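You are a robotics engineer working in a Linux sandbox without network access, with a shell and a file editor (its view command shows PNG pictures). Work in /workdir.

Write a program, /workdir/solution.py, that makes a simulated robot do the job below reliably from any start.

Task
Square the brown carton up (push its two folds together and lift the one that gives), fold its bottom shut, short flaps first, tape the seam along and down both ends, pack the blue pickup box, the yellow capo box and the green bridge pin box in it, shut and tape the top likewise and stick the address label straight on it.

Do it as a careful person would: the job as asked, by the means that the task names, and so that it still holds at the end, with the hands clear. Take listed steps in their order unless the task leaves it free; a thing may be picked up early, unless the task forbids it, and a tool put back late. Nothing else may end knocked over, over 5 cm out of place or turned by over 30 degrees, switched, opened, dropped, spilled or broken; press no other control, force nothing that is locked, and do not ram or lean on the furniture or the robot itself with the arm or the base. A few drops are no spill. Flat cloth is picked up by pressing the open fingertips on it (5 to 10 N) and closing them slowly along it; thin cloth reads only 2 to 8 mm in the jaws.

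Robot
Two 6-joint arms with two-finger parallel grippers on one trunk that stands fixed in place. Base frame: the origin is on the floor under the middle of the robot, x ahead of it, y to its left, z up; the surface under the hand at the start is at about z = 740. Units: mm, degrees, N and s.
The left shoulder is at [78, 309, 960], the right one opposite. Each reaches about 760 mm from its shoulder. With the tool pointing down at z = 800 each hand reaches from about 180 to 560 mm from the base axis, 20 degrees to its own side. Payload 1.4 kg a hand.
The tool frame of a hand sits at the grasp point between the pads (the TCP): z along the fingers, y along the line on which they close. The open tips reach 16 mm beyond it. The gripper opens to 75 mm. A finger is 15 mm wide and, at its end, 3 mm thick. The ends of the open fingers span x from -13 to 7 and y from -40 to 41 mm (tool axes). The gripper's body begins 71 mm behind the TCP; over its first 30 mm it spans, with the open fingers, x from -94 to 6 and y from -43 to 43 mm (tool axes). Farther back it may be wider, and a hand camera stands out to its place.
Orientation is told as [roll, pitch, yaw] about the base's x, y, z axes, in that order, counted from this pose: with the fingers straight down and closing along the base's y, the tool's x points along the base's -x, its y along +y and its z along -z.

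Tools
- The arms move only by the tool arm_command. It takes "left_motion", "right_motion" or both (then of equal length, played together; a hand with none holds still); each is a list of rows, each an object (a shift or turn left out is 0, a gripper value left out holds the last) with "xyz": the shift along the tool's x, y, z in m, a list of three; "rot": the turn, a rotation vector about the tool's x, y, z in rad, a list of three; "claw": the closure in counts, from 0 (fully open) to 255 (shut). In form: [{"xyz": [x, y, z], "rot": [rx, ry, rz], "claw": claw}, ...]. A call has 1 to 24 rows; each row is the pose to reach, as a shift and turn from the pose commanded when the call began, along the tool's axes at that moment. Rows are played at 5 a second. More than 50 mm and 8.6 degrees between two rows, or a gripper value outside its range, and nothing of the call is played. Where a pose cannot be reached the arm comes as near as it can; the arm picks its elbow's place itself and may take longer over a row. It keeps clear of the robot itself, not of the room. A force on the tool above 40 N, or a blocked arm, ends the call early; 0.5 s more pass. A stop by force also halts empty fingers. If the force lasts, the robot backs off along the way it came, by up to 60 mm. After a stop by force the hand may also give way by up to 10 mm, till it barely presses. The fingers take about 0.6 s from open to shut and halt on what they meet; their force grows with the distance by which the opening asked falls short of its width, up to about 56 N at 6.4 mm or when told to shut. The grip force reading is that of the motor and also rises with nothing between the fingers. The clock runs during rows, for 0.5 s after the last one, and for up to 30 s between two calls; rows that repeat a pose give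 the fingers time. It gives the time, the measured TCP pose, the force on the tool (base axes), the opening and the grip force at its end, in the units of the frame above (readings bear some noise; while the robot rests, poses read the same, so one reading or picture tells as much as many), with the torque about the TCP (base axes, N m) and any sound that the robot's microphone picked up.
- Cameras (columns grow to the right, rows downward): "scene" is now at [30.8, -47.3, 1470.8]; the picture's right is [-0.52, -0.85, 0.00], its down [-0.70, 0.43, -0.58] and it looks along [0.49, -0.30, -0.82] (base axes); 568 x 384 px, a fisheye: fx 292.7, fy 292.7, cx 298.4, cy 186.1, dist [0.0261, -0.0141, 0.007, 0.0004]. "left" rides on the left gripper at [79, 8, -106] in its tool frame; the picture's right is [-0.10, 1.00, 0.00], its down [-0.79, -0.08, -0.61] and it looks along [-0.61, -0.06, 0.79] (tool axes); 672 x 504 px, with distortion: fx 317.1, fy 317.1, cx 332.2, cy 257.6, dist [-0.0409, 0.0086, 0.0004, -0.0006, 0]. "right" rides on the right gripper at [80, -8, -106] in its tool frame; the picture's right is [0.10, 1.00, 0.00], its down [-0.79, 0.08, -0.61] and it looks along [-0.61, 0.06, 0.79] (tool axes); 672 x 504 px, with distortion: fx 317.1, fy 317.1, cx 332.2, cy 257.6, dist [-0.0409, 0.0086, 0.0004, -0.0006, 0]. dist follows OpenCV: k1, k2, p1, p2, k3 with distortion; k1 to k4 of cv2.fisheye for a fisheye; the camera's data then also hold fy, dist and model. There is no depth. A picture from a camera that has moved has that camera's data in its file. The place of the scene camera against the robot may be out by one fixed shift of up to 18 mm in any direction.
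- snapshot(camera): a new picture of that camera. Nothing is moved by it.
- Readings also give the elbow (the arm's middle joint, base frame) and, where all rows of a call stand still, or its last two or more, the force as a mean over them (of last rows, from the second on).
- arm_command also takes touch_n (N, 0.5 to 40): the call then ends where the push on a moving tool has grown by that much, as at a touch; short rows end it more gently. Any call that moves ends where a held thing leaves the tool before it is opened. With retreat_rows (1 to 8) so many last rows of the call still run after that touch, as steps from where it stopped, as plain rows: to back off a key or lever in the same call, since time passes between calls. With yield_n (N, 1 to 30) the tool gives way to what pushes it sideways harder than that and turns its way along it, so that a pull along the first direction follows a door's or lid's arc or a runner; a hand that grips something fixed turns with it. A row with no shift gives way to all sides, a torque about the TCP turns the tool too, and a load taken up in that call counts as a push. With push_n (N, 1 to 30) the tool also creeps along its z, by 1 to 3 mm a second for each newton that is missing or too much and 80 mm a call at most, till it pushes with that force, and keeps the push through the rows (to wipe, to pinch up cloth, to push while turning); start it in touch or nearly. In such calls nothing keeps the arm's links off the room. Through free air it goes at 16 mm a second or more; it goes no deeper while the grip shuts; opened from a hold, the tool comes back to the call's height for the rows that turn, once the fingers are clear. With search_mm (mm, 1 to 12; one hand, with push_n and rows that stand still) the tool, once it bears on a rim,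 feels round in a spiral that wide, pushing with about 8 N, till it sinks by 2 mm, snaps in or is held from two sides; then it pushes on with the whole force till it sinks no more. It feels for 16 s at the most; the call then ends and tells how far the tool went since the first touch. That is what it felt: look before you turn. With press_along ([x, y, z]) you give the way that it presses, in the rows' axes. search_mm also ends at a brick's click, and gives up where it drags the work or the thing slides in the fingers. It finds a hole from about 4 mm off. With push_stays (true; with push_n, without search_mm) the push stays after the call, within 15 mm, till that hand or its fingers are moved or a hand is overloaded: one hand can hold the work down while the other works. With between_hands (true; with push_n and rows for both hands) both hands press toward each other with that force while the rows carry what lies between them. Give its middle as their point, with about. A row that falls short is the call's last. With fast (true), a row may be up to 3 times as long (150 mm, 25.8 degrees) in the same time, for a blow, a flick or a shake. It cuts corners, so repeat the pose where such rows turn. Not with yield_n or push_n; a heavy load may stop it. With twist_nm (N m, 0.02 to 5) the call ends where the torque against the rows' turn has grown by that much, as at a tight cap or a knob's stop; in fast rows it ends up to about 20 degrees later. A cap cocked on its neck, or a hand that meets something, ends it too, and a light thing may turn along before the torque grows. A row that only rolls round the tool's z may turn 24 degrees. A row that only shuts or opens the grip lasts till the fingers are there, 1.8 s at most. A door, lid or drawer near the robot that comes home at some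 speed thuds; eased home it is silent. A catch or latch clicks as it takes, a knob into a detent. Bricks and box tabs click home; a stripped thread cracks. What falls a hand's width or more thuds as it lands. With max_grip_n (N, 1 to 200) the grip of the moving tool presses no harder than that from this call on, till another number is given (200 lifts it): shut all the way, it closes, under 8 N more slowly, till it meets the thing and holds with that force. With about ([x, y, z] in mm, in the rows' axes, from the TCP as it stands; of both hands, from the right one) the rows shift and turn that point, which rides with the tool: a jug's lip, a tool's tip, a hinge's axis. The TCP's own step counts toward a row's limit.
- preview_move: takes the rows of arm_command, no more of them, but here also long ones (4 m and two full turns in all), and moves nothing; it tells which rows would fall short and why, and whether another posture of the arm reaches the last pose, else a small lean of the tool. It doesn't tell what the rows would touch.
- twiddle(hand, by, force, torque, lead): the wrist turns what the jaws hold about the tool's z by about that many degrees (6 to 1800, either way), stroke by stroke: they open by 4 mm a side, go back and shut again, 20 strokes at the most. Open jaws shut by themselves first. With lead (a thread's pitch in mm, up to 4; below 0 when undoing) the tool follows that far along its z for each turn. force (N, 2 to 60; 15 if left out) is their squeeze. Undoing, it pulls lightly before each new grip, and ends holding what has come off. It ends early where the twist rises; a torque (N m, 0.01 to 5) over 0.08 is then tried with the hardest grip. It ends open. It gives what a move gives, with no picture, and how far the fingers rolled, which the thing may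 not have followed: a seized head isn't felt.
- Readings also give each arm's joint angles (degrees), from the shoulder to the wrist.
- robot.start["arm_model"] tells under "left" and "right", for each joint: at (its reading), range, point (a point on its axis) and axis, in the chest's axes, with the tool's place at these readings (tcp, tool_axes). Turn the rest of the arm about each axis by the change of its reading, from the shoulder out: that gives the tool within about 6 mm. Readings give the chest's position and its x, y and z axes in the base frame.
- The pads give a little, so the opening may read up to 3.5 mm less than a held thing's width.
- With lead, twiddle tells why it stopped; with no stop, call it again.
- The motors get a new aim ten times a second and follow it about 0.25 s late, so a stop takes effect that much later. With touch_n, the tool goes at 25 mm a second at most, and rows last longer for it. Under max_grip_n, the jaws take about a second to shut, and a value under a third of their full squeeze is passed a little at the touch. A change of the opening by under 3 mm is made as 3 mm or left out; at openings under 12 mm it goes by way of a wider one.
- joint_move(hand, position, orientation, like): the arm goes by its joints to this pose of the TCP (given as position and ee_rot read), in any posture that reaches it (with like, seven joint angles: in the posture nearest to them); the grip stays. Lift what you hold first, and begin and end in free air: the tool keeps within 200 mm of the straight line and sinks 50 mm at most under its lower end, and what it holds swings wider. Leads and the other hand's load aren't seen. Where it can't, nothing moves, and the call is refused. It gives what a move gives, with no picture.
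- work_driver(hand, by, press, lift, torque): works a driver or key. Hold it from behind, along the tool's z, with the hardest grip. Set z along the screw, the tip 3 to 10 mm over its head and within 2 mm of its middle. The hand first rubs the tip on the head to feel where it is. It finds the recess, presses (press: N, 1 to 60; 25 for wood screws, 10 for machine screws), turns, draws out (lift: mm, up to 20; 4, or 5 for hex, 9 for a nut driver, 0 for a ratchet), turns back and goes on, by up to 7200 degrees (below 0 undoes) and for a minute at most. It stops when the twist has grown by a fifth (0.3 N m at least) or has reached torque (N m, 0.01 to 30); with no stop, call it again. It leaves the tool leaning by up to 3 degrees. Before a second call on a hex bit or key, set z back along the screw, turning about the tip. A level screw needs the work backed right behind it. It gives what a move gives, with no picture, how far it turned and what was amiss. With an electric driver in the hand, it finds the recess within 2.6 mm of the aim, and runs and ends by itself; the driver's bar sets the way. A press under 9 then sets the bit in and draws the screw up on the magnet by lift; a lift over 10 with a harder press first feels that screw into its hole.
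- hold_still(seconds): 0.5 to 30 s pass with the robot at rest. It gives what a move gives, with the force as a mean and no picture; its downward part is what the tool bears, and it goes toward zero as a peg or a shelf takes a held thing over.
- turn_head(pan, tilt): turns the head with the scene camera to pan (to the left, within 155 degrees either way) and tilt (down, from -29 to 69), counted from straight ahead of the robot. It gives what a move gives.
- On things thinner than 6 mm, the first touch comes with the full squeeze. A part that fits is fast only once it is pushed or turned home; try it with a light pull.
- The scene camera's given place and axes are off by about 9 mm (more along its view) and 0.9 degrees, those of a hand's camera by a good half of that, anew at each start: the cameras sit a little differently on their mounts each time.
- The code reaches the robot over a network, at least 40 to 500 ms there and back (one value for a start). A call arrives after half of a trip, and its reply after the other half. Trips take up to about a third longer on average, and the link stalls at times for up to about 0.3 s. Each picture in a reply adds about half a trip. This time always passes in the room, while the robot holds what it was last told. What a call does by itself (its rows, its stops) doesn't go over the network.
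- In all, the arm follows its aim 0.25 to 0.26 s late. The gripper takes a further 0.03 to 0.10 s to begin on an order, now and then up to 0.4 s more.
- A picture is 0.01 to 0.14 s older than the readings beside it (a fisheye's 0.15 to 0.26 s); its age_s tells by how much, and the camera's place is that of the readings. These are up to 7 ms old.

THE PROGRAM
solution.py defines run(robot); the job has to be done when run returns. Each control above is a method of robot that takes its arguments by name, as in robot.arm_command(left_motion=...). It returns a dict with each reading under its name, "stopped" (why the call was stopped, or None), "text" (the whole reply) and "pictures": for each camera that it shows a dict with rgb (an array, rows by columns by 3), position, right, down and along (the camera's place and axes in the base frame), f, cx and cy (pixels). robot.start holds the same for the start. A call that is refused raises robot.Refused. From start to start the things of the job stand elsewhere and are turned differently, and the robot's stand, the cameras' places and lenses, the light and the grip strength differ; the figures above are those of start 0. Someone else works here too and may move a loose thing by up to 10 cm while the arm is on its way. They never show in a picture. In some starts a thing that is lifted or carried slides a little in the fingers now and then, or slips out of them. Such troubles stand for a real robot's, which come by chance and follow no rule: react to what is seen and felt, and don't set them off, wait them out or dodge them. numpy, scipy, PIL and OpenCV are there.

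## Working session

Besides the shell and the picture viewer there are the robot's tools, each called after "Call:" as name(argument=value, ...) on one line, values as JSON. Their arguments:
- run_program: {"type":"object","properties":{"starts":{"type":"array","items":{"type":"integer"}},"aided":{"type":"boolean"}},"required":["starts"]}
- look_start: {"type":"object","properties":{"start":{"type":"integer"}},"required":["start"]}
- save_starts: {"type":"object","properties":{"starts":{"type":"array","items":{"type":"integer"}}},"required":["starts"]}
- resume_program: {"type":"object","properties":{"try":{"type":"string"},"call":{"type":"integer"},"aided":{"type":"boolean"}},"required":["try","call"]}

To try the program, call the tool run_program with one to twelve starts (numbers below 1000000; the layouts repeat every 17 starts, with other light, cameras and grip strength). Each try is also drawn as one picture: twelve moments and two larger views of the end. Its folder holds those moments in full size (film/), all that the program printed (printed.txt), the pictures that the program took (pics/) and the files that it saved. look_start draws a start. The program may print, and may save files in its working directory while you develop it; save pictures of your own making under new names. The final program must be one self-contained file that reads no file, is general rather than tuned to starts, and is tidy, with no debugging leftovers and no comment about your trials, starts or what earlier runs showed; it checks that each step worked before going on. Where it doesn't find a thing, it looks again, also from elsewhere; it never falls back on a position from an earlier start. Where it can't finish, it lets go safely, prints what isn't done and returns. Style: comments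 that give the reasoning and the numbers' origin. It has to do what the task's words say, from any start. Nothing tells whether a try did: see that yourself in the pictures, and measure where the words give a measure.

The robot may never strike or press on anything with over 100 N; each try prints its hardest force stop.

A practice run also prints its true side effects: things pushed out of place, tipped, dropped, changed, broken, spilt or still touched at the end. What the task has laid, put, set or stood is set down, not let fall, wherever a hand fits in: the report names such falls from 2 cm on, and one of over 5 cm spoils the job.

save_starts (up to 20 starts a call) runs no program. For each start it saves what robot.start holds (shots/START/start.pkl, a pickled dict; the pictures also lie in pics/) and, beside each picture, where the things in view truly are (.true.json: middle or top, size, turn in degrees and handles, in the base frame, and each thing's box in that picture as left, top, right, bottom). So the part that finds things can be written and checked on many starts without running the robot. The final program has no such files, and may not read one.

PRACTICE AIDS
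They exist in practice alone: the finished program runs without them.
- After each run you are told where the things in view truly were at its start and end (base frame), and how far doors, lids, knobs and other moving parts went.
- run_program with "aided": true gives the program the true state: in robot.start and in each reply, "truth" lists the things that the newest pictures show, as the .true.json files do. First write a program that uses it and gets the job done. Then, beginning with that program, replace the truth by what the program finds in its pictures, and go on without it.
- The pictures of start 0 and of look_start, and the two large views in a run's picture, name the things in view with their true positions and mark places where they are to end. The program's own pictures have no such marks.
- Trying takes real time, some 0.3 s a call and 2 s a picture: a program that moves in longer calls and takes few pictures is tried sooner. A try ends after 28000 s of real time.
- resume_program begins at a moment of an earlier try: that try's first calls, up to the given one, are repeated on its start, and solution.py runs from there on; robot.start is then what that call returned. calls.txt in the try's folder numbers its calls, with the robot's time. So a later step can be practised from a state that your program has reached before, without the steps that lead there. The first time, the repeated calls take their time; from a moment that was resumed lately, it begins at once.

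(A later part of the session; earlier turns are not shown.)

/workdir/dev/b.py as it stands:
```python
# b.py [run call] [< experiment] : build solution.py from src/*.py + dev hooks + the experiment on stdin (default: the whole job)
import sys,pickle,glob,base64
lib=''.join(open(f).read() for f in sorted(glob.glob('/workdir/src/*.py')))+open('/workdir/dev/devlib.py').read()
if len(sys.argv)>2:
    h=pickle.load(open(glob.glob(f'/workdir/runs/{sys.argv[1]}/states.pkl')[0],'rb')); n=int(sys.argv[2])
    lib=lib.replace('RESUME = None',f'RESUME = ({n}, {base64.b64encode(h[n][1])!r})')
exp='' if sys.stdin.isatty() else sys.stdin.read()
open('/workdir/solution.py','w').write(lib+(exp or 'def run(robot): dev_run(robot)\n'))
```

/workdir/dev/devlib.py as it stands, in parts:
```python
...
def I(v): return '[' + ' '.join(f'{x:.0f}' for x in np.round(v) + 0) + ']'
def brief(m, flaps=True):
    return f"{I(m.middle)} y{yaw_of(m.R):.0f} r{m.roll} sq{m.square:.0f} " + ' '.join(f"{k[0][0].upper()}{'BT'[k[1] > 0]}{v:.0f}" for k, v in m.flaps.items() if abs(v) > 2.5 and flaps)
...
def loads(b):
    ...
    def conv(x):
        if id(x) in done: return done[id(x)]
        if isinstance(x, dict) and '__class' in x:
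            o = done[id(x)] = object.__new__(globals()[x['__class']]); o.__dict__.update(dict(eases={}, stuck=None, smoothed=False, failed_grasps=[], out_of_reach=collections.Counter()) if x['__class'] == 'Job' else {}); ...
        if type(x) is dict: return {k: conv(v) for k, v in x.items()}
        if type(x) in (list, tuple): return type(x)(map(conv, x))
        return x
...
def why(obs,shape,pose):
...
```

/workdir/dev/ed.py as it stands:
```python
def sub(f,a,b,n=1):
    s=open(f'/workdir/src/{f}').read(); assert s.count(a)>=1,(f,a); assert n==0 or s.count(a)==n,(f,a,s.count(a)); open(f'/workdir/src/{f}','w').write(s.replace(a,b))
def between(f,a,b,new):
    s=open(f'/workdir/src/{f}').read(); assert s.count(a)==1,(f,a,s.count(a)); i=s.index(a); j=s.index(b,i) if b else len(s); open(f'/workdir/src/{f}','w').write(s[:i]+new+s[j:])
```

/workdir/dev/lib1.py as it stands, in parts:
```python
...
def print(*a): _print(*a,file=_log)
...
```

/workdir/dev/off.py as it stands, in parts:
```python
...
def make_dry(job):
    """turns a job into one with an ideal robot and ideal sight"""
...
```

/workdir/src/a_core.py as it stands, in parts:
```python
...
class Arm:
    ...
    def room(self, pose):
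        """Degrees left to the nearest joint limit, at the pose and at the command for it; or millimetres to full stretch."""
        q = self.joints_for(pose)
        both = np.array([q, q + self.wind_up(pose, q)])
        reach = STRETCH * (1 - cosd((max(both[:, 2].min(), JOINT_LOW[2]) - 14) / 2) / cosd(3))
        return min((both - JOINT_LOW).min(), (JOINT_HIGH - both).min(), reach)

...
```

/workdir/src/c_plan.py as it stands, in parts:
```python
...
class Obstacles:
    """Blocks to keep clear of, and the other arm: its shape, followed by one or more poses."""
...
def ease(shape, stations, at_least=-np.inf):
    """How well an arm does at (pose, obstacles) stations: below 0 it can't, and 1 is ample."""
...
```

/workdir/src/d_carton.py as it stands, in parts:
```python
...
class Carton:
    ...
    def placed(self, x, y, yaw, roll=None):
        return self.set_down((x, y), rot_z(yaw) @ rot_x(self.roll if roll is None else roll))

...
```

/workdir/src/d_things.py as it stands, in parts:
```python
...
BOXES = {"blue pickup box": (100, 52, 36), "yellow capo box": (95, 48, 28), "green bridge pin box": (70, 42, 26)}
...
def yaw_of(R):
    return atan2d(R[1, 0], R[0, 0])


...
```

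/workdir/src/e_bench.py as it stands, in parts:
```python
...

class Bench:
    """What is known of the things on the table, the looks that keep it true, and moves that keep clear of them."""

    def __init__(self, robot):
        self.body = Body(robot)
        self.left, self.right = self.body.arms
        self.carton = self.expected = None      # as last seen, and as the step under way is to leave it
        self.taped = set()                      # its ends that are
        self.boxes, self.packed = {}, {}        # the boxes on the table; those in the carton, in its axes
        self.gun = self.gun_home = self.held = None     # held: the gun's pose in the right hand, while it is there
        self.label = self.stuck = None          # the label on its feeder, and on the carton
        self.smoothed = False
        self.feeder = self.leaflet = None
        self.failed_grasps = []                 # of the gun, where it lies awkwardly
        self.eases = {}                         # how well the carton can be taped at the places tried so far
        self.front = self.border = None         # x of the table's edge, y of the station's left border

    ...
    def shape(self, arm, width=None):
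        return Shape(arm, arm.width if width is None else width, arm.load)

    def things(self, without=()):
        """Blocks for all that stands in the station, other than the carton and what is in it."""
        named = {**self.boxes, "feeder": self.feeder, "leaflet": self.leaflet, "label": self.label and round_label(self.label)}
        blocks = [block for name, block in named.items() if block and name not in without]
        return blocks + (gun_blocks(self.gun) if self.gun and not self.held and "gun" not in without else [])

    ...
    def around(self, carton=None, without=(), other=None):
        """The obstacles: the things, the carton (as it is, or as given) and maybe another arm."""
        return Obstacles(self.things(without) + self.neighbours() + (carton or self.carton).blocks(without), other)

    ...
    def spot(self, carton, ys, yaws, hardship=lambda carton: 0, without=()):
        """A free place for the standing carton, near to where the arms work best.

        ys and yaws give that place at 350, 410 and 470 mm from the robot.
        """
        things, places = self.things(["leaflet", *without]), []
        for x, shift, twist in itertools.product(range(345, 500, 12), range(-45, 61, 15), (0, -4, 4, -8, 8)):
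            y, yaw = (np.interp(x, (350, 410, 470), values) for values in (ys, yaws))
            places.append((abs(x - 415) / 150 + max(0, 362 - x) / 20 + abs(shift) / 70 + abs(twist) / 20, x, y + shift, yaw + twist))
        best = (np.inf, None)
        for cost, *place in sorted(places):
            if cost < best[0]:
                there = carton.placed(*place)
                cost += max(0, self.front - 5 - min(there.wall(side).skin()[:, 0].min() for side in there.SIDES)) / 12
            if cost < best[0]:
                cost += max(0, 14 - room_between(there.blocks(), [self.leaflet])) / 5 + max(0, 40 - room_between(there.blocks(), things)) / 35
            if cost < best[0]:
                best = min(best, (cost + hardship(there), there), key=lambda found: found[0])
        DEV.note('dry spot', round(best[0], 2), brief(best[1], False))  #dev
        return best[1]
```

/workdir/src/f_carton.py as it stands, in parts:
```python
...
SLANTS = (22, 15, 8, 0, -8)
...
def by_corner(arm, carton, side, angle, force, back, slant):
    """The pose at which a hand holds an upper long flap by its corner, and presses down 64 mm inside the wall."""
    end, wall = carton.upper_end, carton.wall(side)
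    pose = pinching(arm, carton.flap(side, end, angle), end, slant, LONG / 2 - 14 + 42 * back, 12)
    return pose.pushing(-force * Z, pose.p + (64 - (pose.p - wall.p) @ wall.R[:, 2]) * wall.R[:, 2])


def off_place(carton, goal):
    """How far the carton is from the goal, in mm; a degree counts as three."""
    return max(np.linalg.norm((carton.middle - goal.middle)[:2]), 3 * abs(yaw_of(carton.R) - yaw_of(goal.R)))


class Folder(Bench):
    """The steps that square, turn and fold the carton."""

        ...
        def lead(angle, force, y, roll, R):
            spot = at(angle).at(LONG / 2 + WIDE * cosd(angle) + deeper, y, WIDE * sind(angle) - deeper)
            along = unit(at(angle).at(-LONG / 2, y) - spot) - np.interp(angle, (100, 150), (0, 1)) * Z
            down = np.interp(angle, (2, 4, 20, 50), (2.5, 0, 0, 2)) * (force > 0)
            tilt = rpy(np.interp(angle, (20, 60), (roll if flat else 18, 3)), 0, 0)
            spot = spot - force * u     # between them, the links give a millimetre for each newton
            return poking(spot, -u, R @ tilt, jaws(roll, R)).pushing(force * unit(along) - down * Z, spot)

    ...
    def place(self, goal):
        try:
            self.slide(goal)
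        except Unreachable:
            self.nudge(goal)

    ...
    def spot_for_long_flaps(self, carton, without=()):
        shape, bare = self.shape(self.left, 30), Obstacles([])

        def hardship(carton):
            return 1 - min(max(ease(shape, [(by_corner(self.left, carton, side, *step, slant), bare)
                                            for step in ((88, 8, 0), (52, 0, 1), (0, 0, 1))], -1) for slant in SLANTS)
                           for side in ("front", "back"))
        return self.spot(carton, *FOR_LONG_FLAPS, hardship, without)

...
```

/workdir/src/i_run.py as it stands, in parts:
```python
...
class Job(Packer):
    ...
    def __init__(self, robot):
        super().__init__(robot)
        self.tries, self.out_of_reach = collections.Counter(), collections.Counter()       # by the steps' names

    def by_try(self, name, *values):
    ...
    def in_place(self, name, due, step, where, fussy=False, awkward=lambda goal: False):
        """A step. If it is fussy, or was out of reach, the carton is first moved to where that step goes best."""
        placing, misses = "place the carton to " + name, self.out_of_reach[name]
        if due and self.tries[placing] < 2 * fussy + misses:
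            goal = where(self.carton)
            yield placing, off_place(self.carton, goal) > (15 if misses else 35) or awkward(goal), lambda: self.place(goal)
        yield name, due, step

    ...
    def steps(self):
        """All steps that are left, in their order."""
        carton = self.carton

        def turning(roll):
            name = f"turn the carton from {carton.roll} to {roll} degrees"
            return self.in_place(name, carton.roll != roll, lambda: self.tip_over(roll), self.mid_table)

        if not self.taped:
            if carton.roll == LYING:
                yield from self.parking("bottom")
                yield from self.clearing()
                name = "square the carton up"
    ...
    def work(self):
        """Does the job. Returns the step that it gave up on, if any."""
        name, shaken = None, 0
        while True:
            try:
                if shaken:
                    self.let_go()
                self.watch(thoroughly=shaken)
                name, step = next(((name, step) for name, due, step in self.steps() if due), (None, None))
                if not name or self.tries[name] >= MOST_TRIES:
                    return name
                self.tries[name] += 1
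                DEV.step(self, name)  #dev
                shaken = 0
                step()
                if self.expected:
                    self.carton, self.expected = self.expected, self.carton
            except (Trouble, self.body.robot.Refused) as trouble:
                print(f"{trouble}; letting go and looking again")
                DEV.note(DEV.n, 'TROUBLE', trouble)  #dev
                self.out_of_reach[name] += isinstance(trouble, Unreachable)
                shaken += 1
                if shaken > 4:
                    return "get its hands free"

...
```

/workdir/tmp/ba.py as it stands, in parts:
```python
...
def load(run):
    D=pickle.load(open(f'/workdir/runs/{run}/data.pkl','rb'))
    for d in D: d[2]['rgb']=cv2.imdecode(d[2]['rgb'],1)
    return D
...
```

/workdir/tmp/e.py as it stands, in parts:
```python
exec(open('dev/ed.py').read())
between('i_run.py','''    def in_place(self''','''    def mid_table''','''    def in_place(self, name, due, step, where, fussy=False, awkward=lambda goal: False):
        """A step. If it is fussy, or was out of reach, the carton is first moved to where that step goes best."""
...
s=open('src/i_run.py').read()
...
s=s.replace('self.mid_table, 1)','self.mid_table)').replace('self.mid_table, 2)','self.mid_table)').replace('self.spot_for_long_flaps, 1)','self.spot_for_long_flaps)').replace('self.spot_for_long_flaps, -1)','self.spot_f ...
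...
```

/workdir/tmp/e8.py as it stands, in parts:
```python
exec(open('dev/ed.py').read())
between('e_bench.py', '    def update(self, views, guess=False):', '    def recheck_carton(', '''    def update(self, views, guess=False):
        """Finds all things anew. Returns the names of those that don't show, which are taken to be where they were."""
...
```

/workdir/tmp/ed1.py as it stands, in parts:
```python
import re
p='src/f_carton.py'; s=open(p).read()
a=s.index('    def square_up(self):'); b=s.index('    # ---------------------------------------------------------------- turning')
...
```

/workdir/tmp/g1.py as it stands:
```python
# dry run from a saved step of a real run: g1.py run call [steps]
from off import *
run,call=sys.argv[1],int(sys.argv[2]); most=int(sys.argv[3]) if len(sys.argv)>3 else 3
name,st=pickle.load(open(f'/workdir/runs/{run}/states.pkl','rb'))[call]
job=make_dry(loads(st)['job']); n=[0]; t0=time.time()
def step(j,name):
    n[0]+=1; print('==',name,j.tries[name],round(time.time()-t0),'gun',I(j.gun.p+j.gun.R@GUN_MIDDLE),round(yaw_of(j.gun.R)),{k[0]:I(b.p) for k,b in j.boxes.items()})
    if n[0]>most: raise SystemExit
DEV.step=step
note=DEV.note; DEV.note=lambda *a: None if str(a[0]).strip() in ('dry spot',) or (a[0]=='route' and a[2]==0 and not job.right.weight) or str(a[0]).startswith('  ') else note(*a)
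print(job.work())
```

```bash
cd /workdir && export OMP_NUM_THREADS=1 OPENBLAS_NUM_THREADS=1 && cat > tmp/h1.py <<'EOF'
from off import *
name,st=pickle.load(open('/workdir/runs/105_start60/states.pkl','rb'))[728]
job=make_dry(loads(st)['job']); self=job; arm=self.left
print(brief(job.carton), I(job.leaflet.p), job.front)
for carton in (job.carton, job.spot_for_long_flaps(job.carton)):
  print(brief(carton))
  for side in ('front','back'):
    end=carton.upper_end; key=(side,end); shape=self.shape(arm,30); before=self.around(carton,without=[key])
    for slant in (30,)+SLANTS:
        st=[(by_corner(arm,carton,side,*step,slant),before) for step in ((None,0,1),(None,0,0),(35,8,0),(55,8,0))]+[(by_corner(arm,carton,side,88,8,0,slant),Obstacles([]))]+[(by_corner(arm,carton,side,50,0,b,slant),before) for b in (0,1)]
        print(side,slant,[round(float(ease(shape,[s])),1) for s in st],[round(float(arm.room(s[0]))) for s in st])
EOF
dev/py tmp/h1.py 2>&1 | tail -30; sed -n 1,108p src/c_plan.py
```

```text
[392 -244 792] y-93 r90 sq88 FB90 RB90 RT87 BB90 LB90 LT91 [564 -208 873] 138.0
dry spot 1.15 [393 -246 792] y-93 r90 sq88 
[392 -244 792] y-93 r90 sq88 FB90 RB90 RT87 BB90 LB90 LT91
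front 30 [1.0, 1.0, 1.0, 0.3, -0.6, -0.1, 1.0] [39, 42, 62, 38, -1, 44, 41]
front 22 [1.0, 1.0, 1.0, 1.0, -0.8, 1.0, 1.0] [33, 37, 53, 32, -2, 37, 34]
front 15 [0.3, 1.0, 1.0, 1.0, -0.6, 1.0, -0.2] [29, 33, 44, 26, -1, 30, 27]
front 8 [-1.4, 1.0, 1.0, 1.0, -0.0, 1.0, -1.2] [26, 30, 33, 20, 0, 23, 20]
front 0 [-0.5, 1.0, 1.0, 1.0, 0.2, 1.0, -0.7] [24, 28, 19, 12, 2, 14, 10]
front -8 [0.4, 0.9, 0.3, -0.2, 0.4, -0.1, -2.1] [5, 11, 3, 2, 4, 2, -4]
back 30 [1.0, 1.0, 1.0, -1.0, 0.1, -1.4, 1.0] [48, 51, 29, 17, 1, 20, 18]
back 22 [1.0, 1.0, 1.0, 0.8, 0.7, 0.7, 1.0] [43, 47, 28, 18, 9, 20, 17]
back 15 [1.0, 1.0, 1.0, 1.0, 1.0, 1.0, 1.0] [40, 44, 29, 22, 16, 23, 19]
back 8 [1.0, 1.0, 1.0, 1.0, 1.0, 1.0, 1.0] [30, 32, 31, 27, 18, 28, 23]
back 0 [0.7, 1.0, 1.0, 1.0, 1.0, 1.0, 1.0] [8, 12, 16, 16, 12, 16, 11]
back -8 [-6.5, -3.3, -0.3, 0.2, 0.6, 0.2, -1.7] [-13, -7, -1, 3, 7, 2, -3]
[393 -246 792] y-93 r90 sq88 FB90 RB90 RT87 BB90 LB90 LT91
front 30 [1.0, 1.0, 1.0, 0.3, -0.3, -0.1, 1.0] [39, 42, 62, 38, -1, 45, 41]
front 22 [1.0, 1.0, 1.0, 1.0, -0.6, 1.0, 1.0] [34, 37, 53, 32, -1, 37, 34]
front 15 [0.5, 1.0, 1.0, 1.0, -0.3, 1.0, -0.1] [29, 33, 44, 26, -1, 31, 28]
front 8 [-1.1, 1.0, 1.0, 1.0, 0.0, 1.0, -0.9] [26, 30, 34, 20, 0, 24, 20]
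front 0 [-0.2, 1.0, 1.0, 1.0, 0.2, 1.0, -0.5] [24, 29, 20, 12, 2, 14, 10]
front -8 [0.4, 1.0, 0.3, -0.3, 0.4, -0.2, -1.9] [5, 11, 4, 2, 5, 3, -4]
back 30 [1.0, 1.0, 1.0, -1.0, 0.1, -1.4, 1.0] [48, 51, 29, 17, 1, 20, 18]
back 22 [1.0, 1.0, 1.0, 0.8, 0.7, 0.7, 1.0] [43, 47, 28, 18, 9, 21, 17]
back 15 [1.0, 1.0, 1.0, 1.0, 1.0, 1.0, 1.0] [40, 44, 29, 22, 16, 23, 20]
back 8 [1.0, 1.0, 1.0, 1.0, 1.0, 1.0, 1.0] [30, 32, 31, 27, 18, 28, 23]
back 0 [0.7, 1.0, 1.0, 1.0, 1.0, 1.0, 1.0] [8, 13, 16, 16, 13, 16, 12]
back -8 [-6.2, -3.1, -0.1, 0.3, 0.6, 0.2, -1.5] [-12, -6, 0, 3, 8, 2, -3]


# ------------------------------------------------------ keeping clear of things

class Block:
    """A box-shaped piece of the room."""

    def __init__(self, centre, R, size):
        self.p, self.R, self.half = np.array(centre, float), R, np.array(size, float) / 2

    def at(self, x=0.0, y=0.0, z=0.0):
        return self.p + self.R @ [x, y, z]

    def skin(self):
        """Its corners, and the middles of its edges and faces."""
        return self.p + (np.sign(BALL) * self.half) @ self.R.T


ROOM = [Block([600, 0, TABLE - 200], np.eye(3), [2000, 3000, 400]),     # the table's plane
        Block([20, 0, 790], np.eye(3), [254, 760, 204]),                # the deck that bears the arms
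        Block([0, 0, 1000], np.eye(3), [90, 150, 1000])]                # the head's mast
DECK = ROOM[1]
LENS = 20       # the radius of a hand's camera


def hand_shape(width):
    """Balls (x, y, z, radius) in the tool frame that stand for the fingers, palm, motor and camera."""
    balls = []
    for side in (1, -1):
        end, root = finger_points(width, side).reshape(2, 4, 3)
        for t in (0, 0.15, 0.33, 0.55, 0.78, 1):
            corners = end + t * (root - end)
            balls += [[*p, 0] for p in corners]
            if t > 0.3:
                balls += [[*(corners[0] + corners[2]) / 2, 0], [*(corners[1] + corners[3]) / 2, 0]]
    balls += [[x, y, -82, 14] for x in (-82, -44, -6) for y in (-33, 0, 33)]
    balls += [[-44, 0, z, 34] for z in (-115, -140)] + [[5, 0, -140, 10], [30, 0, -132, 10], [55, 0, -124, 10], [84, 0, -116, LENS]]
    return np.array(balls, float)


class Shape:
    """An arm with its hand at one opening and what it carries (balls in the tool frame)."""

    def __init__(self, arm, width, load=None):
        self.arm, self.balls = arm, hand_shape(width)
        # The fingertips may touch; farther back, more room is wanted, up to 12 mm.
        self.want = np.clip(0.2 * (TIP - self.balls[:, 2]) - 3, -3, 12)
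        if load is not None:
            self.balls, self.want = np.vstack([self.balls, load]), np.r_[self.want, np.zeros(len(load))]
        self.want = np.r_[self.want, [5] * 11]      # for the wrist and the forearm

    def spheres(self, pose, as_told=False):
        """Middles and radii of the balls of the hand, its load, the wrist and the forearm, and their room to the other arm.

        as_told gives them as the robot itself reckons them: at the commanded pose, and uncalibrated. It keeps
        its wrists and forearms 4 cm from the other arm. A true forearm is that much wider than its tube, too.
        """
        q = self.arm.joints_for(pose)
        if as_told:
            joints, along, pose = self.arm.chain(q + self.arm.wind_up(pose, q))
        else:
            joints, along, _ = self.arm.chain(q + self.arm.offset)
            joints = joints + self.arm.shift
        elbow, wrist, swivel = joints[2:5]
        back = -self.arm.side * along[4]        # the side on which the swivel's motor stands out
        tube = turn(atan2d(FOREARM[2], FOREARM[0]) * along[3]) @ unit(wrist - elbow)
        limb = np.array([[*swivel, 36], [*swivel + 45 * back, 36], [*swivel + 72 * back, 38], [*wrist, 40],
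                         [*(wrist + swivel) / 2 + 25 * back, 36], [*wrist - 45 * tube, 35],
                         *([*wrist - mm * tube, 35] for mm in (90, 135, 180, 225)), [*elbow, 44]])
        return (np.vstack([pose.p + self.balls[:, :3] @ pose.R.T, limb[:, :3]]), np.r_[self.balls[:, 3], limb[:, 3]],
                np.repeat((-np.inf, 40, 40) if as_told else (6, 6, 48), (len(self.balls), 6, 5)))


class Obstacles:
    """Blocks to keep clear of, and the other arm: its shape, followed by one or more poses."""

    def __init__(self, blocks, other=None):
        self.p, self.R, self.half = stacked(ROOM + list(blocks))
        self.other = other and {told: [np.concatenate(part) for part in zip(*(other[0].spheres(pose, told) for pose in other[1:]))]
                                for told in (False, True)}

    def gaps(self, points, which=slice(None)):
        """How far each point is from each block (the table comes first); below 0 within."""
        out = abs((points - self.p[which, None]) @ self.R[which]) - self.half[which, None]
        return np.linalg.norm(np.maximum(out, 0), axis=2) + np.minimum(out.max(2), 0)

    def spare(self, shape, pose):
        """Millimetres of room beyond what is wanted, where it is least."""
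        def to_other(points, radii, room, as_told):
            if not self.other:
                return np.inf
            middles, sizes, its_room = self.other[as_told]
            return (cdist(points, middles) - sizes - np.maximum(room[:, None], its_room)).min(1) - radii

        true, told = shape.spheres(pose), shape.spheres(pose, True)
        gap = np.minimum(self.gaps(true[0]).min(0) - true[1], to_other(*true, False)) - shape.want
        # The robot itself keeps its commanded poses off its deck, the camera by a wider margin. As it
        # breaks off a move that comes nearer, a lack of that room counts threefold.
        deck = (self.gaps(told[0], slice(1, 2))[0] - told[1] - np.where(told[1] == LENS, 28, 13)).min()
        return min(gap.min(), deck, 3 * deck, np.min(to_other(*told, True)))


def room_between(some, others):
    """The least distance between two sets of blocks, as far as their skin points tell."""
    return min(Obstacles(a).gaps(np.vstack([block.skin() for block in b]), slice(len(ROOM), None)).min()
               for a, b in ((some, others), (others, some)))
```

```bash
cd /workdir && export OMP_NUM_THREADS=1 OPENBLAS_NUM_THREADS=1 && cat >> tmp/h1.py <<'EOF'
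carton=job.carton; side='front'; key=(side,1); before=self.around(carton,without=[key])
for slant in (15,8,0):
    for step in ((None,0,1),(50,0,1)): print(slant,step,why(before,shape,by_corner(arm,carton,side,*step,slant)))
for slant in (22,15):
    for f in (8,7,6,5): p=by_corner(arm,carton,side,88,f,0,slant); print(slant,f,round(arm.room(p),1),round(arm.lead(p)))
EOF
dev/py tmp/h1.py 2>&1 | tail -14; grep -a -h "rolled" runs/105_start*/log.txt | head -40 | cut -c1-100 | awk '{$1="";print}' | paste - - ; grep -a -h "hold a long flap" runs/10[45]_start*/log.txt | cut -c1-130 | sort | awk '{print $6, $7, $9,$10,$11}' | sort -n | head -20
```

```text
15 (None, 0, 1) room 29 q[32 44 88 -16 31 -23] gap -2 to 5 [506 82 812] by [84 0 -116 20]
15 (50, 0, 1) room 27 q[40 38 122 -61 48 -57] gap -5 to 5 [506 82 812] by [84 0 -116 20]
8 (None, 0, 1) room 26 q[31 46 94 -36 28 -12] gap -12 to 5 [506 82 812] by [84 0 -116 20]
8 (50, 0, 1) room 20 q[38 42 121 -68 40 -54] gap -11 to 5 [506 82 812] by [84 0 -116 20]
0 (None, 0, 1) room 24 q[30 51 96 -60 26 2] gap -7 to 5 [506 82 812] by [84 0 -116 20]
0 (50, 0, 1) room 10 q[35 48 117 -78 31 -48] gap -8 to 3 [565 86 777] by [84 0 -116 20]
22 8 -1.6 90
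22 7 -1.6 79
22 6 -1.6 68
22 5 -1.6 56
15 8 -1.2 88
15 7 -1.2 77
15 6 -1.2 66
15 5 -1.2 55
 rolled l err [2 1 8] F [1 -1 -6]	 rolled l err [6 3 8] F [-1 -2 -8]
 rolled l err [-4 -1 2] F [1 0 -7]	 rolled l err [3 3 5] F [0 -2 -8]
 rolled l err [3 2 10] F [1 -1 -7]	 rolled l err [4 3 6] F [0 -2 -8]
 rolled l err [0 1 1] F [1 -1 -7]	 rolled l err [1 2 6] F [0 -2 -8]
 rolled l err [1 2 6] F [1 -1 -6]	 rolled l err [-1 1 6] F [1 -1 -8]
 rolled l err [-3 -1 2] F [1 -1 -7]	 rolled l err [1 1 6] F [0 -1 -7]
 rolled l err [2 1 9] F [1 -1 -6]	 rolled l err [1 1 8] F [0 -1 -8]
 rolled l err [-5 -2 3] F [1 -1 -7]	 rolled l err [1 2 7] F [0 -2 -7]
 rolled l err [2 0 11] F [0 0 -7]	 rolled l err [1 1 7] F [0 -1 -8]
 rolled l err [-3 -2 3] F [1 -1 -7]	 rolled l err [0 1 7] F [1 -1 -9]
 rolled l err [-1 -1 3] F [0 0 -6]	 rolled l err [1 2 4] F [0 -2 -8]
 rolled l err [-2 1 6] F [2 -3 -7]	 rolled l err [3 2 2] F [0 -1 -8]
 rolled l err [-2 -1 1] F [1 -1 -7]	 rolled l err [2 2 3] F [0 -1 -7]
 rolled l err [-1 1 4] F [2 -3 -6]	 rolled l err [0 1 3] F [0 -1 -7]
 rolled l err [-4 -4 2] F [1 1 -7]	 rolled l err [2 2 5] F [0 -1 -9]
-0.6 15 4/7 room -1
-0.58 15 4/7 room -1
-0.57 15 4/7 room -1
-0.55 15 4/7 room -1
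-0.55 15 4/7 room -1
-0.55 15 4/7 room -1
-0.55 15 4/7 room -1
-0.34 15 4/7 room -1
hold a flap  
hold a flap  
hold a flap  
hold a flap  
hold a flap  
hold a flap  
hold a flap  
0.04 8 3/7 room 19
0.11 0 4/7 room 1
0.15 8 3/7 room 28
0.24 8 3/7 room 23
0.27 8 5/7 room 13
```

```bash
cd /workdir && export OMP_NUM_THREADS=1 OPENBLAS_NUM_THREADS=1 && python3 - <<'EOF'
exec(open('dev/ed.py').read())
sub('f_carton.py','''        shape, bare = self.shape(self.left, 30), Obstacles([])

        def hardship(carton):
            return 1 - min(max(ease(shape, [(by_corner(self.left, carton, side, *step, slant), bare)
                                            for step in ((88, 8, 0), (52, 0, 1), (0, 0, 1))], -1) for slant in SLANTS)
                           for side in ("front", "back"))
''','''        shape, fixed = self.shape(self.left, 30), Obstacles(self.things(["gun", *BOXES]))

        def hardship(carton):
            return 1 - min(max(ease(shape, [(by_corner(self.left, carton, side, *step, slant), fixed)
                                            for step in ((88, 8, 0), (52, 0, 1), (0, 0, 1))], -1) for slant in SLANTS)
                           for side in ("front", "back"))
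''',1)
sub('e_bench.py','''        self.eases = {}  ''','''        self.dead_ends = []                     # places of the carton from which the step at hand was out of reach
        self.eases = {}  ''',1)
sub('e_bench.py','''                there = carton.placed(*place)
''','''                there = carton.placed(*place)
                cost += sum(max(0, 1.5 - off_place(there, bad) / 25) for bad in self.dead_ends)
''',1)
sub('f_carton.py','''def off_place(carton, goal):
    """How far the carton is from the goal, in mm; a degree counts as three."""
    return max(np.linalg.norm((carton.middle - goal.middle)[:2]), 3 * abs(yaw_of(carton.R) - yaw_of(goal.R)))


''','',1)
sub('e_bench.py','''class Bench:
''','''def off_place(carton, goal):
    """How far the carton is from the goal, in mm; a degree counts as three."""
    return max(np.linalg.norm((carton.middle - goal.middle)[:2]), 3 * abs(yaw_of(carton.R) - yaw_of(goal.R)))


class Bench:
''',1)
sub('i_run.py','''        self.tries, self.out_of_reach = collections.Counter(), collections.Counter()       # by the steps' names
''','''        self.tries, self.out_of_reach = collections.Counter(), collections.defaultdict(list)    # by the steps' names
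''',1)
sub('i_run.py','''        placing, misses = "place the carton to " + name, self.out_of_reach[name]
        if due and self.tries[placing] < 2 * fussy + misses:
            goal = where(self.carton)
            yield placing, off_place(self.carton, goal) > (15 if misses else 35) or awkward(goal), lambda: self.place(goal)
''','''        placing, self.dead_ends = "place the carton to " + name, self.out_of_reach[name] if due else []
        if due and self.tries[placing] < 2 * fussy + len(self.dead_ends):
            goal = where(self.carton)
            yield placing, off_place(self.carton, goal) > (15 if self.dead_ends else 35) or awkward(goal), lambda: self.place(goal)
''',1)
sub('i_run.py','''        carton = self.carton

        def turning''','''        carton, self.dead_ends = self.carton, []

        def turning''',1)
sub('i_run.py','''                self.out_of_reach[name] += isinstance(trouble, Unreachable)
''','''                if isinstance(trouble, Unreachable):
                    self.out_of_reach[name].append(self.carton)
''',1)
EOF
sed -i "s/failed_grasps=\[\], out_of_reach=collections.Counter()) if x\['__class'\] == 'Job' else {}); o.__dict__.update({k: conv(v) for k, v in x.items() if k != '__class'})/failed_grasps=[], dead_ends=[], out_of_reach=collections.defaultdict(list)) if x['__class'] == 'Job' else {}); o.__dict__.update({k: conv(v) for k, v in x.items() if k != '__class' and not (k == 'out_of_reach' and isinstance(v, collections.Counter))})/; s/        if type(x) is dict: return {k: conv(v) for k, v in x.items()}/        if type(x) is dict: return {k: conv(v) for k, v in x.items()}\n        if type(x) is collections.defaultdict: return collections.defaultdict(list, {k: conv(v) for k, v in x.items()})/" dev/devlib.py && grep -c dead_ends dev/devlib.py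 && dev/py tmp/g1.py 105_start60 728 7 2>&1 | cut -c1-200 | tail -40
```

```text
1
dry gun spot (array([ 0., -0., -0.]), np.float64(0.0)) 0.0
== fold the front top flap 1 5 gun [418 -599 769] 15 {}
choose hold a long flap -0.58 15 station 4/7 room -1 q[48 60 117 -89 59 -86] gap 45 to 0 [600 0 540] by [7 -48 -62 0]
no way to hold a long flap; letting go and looking again
0 TROUBLE no way to hold a long flap
dry gun spot (array([ 0., -0., -0.]), np.float64(0.0)) 0.0
== place the carton to fold the front top flap 1 10 gun [418 -599 769] 15 {}
choose slide the carton 1.0 [32, 0, 1, 0] 
choose slide the carton 1.0 [32, 0, 1, 0] 
dry gun spot (array([ 0., -0., -0.]), np.float64(0.0)) 0.0
== fold the front top flap 2 15 gun [418 -599 769] 15 {}
choose hold a long flap 0.44 22 
dry gun spot (array([ 0., -0., -0.]), np.float64(0.0)) 0.0
== fold the back top flap 1 20 gun [418 -599 769] 15 {}
choose hold a long flap 0.56 8 
dry gun spot (array([ 0., -0., -0.]), np.float64(0.0)) 0.0
== tape the top 1 26 gun [418 -599 769] 15 {}
choose brace 0.58 (85, 66, 75, -40, -45)
ways up 67 [0.1]
route right 0.0 49 [13 13] 
choose hold the flaps shut 1.0 34 
route left 0.0 12 [13 13] 
route left 0.0 20 [13 13] 
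route left 0.0 17 [13.  4.] 
route left 0.0 16 [13 13] 
route right 0.0 50 [13 13] 
tape [1, 1, 1] [False, False, False] Counter({'rip': 14, 'snap': 1})
== stick the label on 1 29 gun [418 -599 769] 15 {}
choose take the label 1.0 [0, 20, -1] 
choose press the label on 1.0 [25, -30, -135] 
route left -0.4 18 [-57.  13.] [-20, 17, 55, 40, 30, 30, 33, 40, 49, 61, 62, 65, 75, 71, 53, 42, 30, 20]
== smooth the label 1 31 gun [418 -599 769] 15 {}
choose press the label on 1.0 [25, 0, -180] 
== put the gun back 1 31 gun [418 -599 769] 15 {}
```

```bash
cd /workdir && python3 dev/b.py < /dev/null
```

```text
(no output)
```

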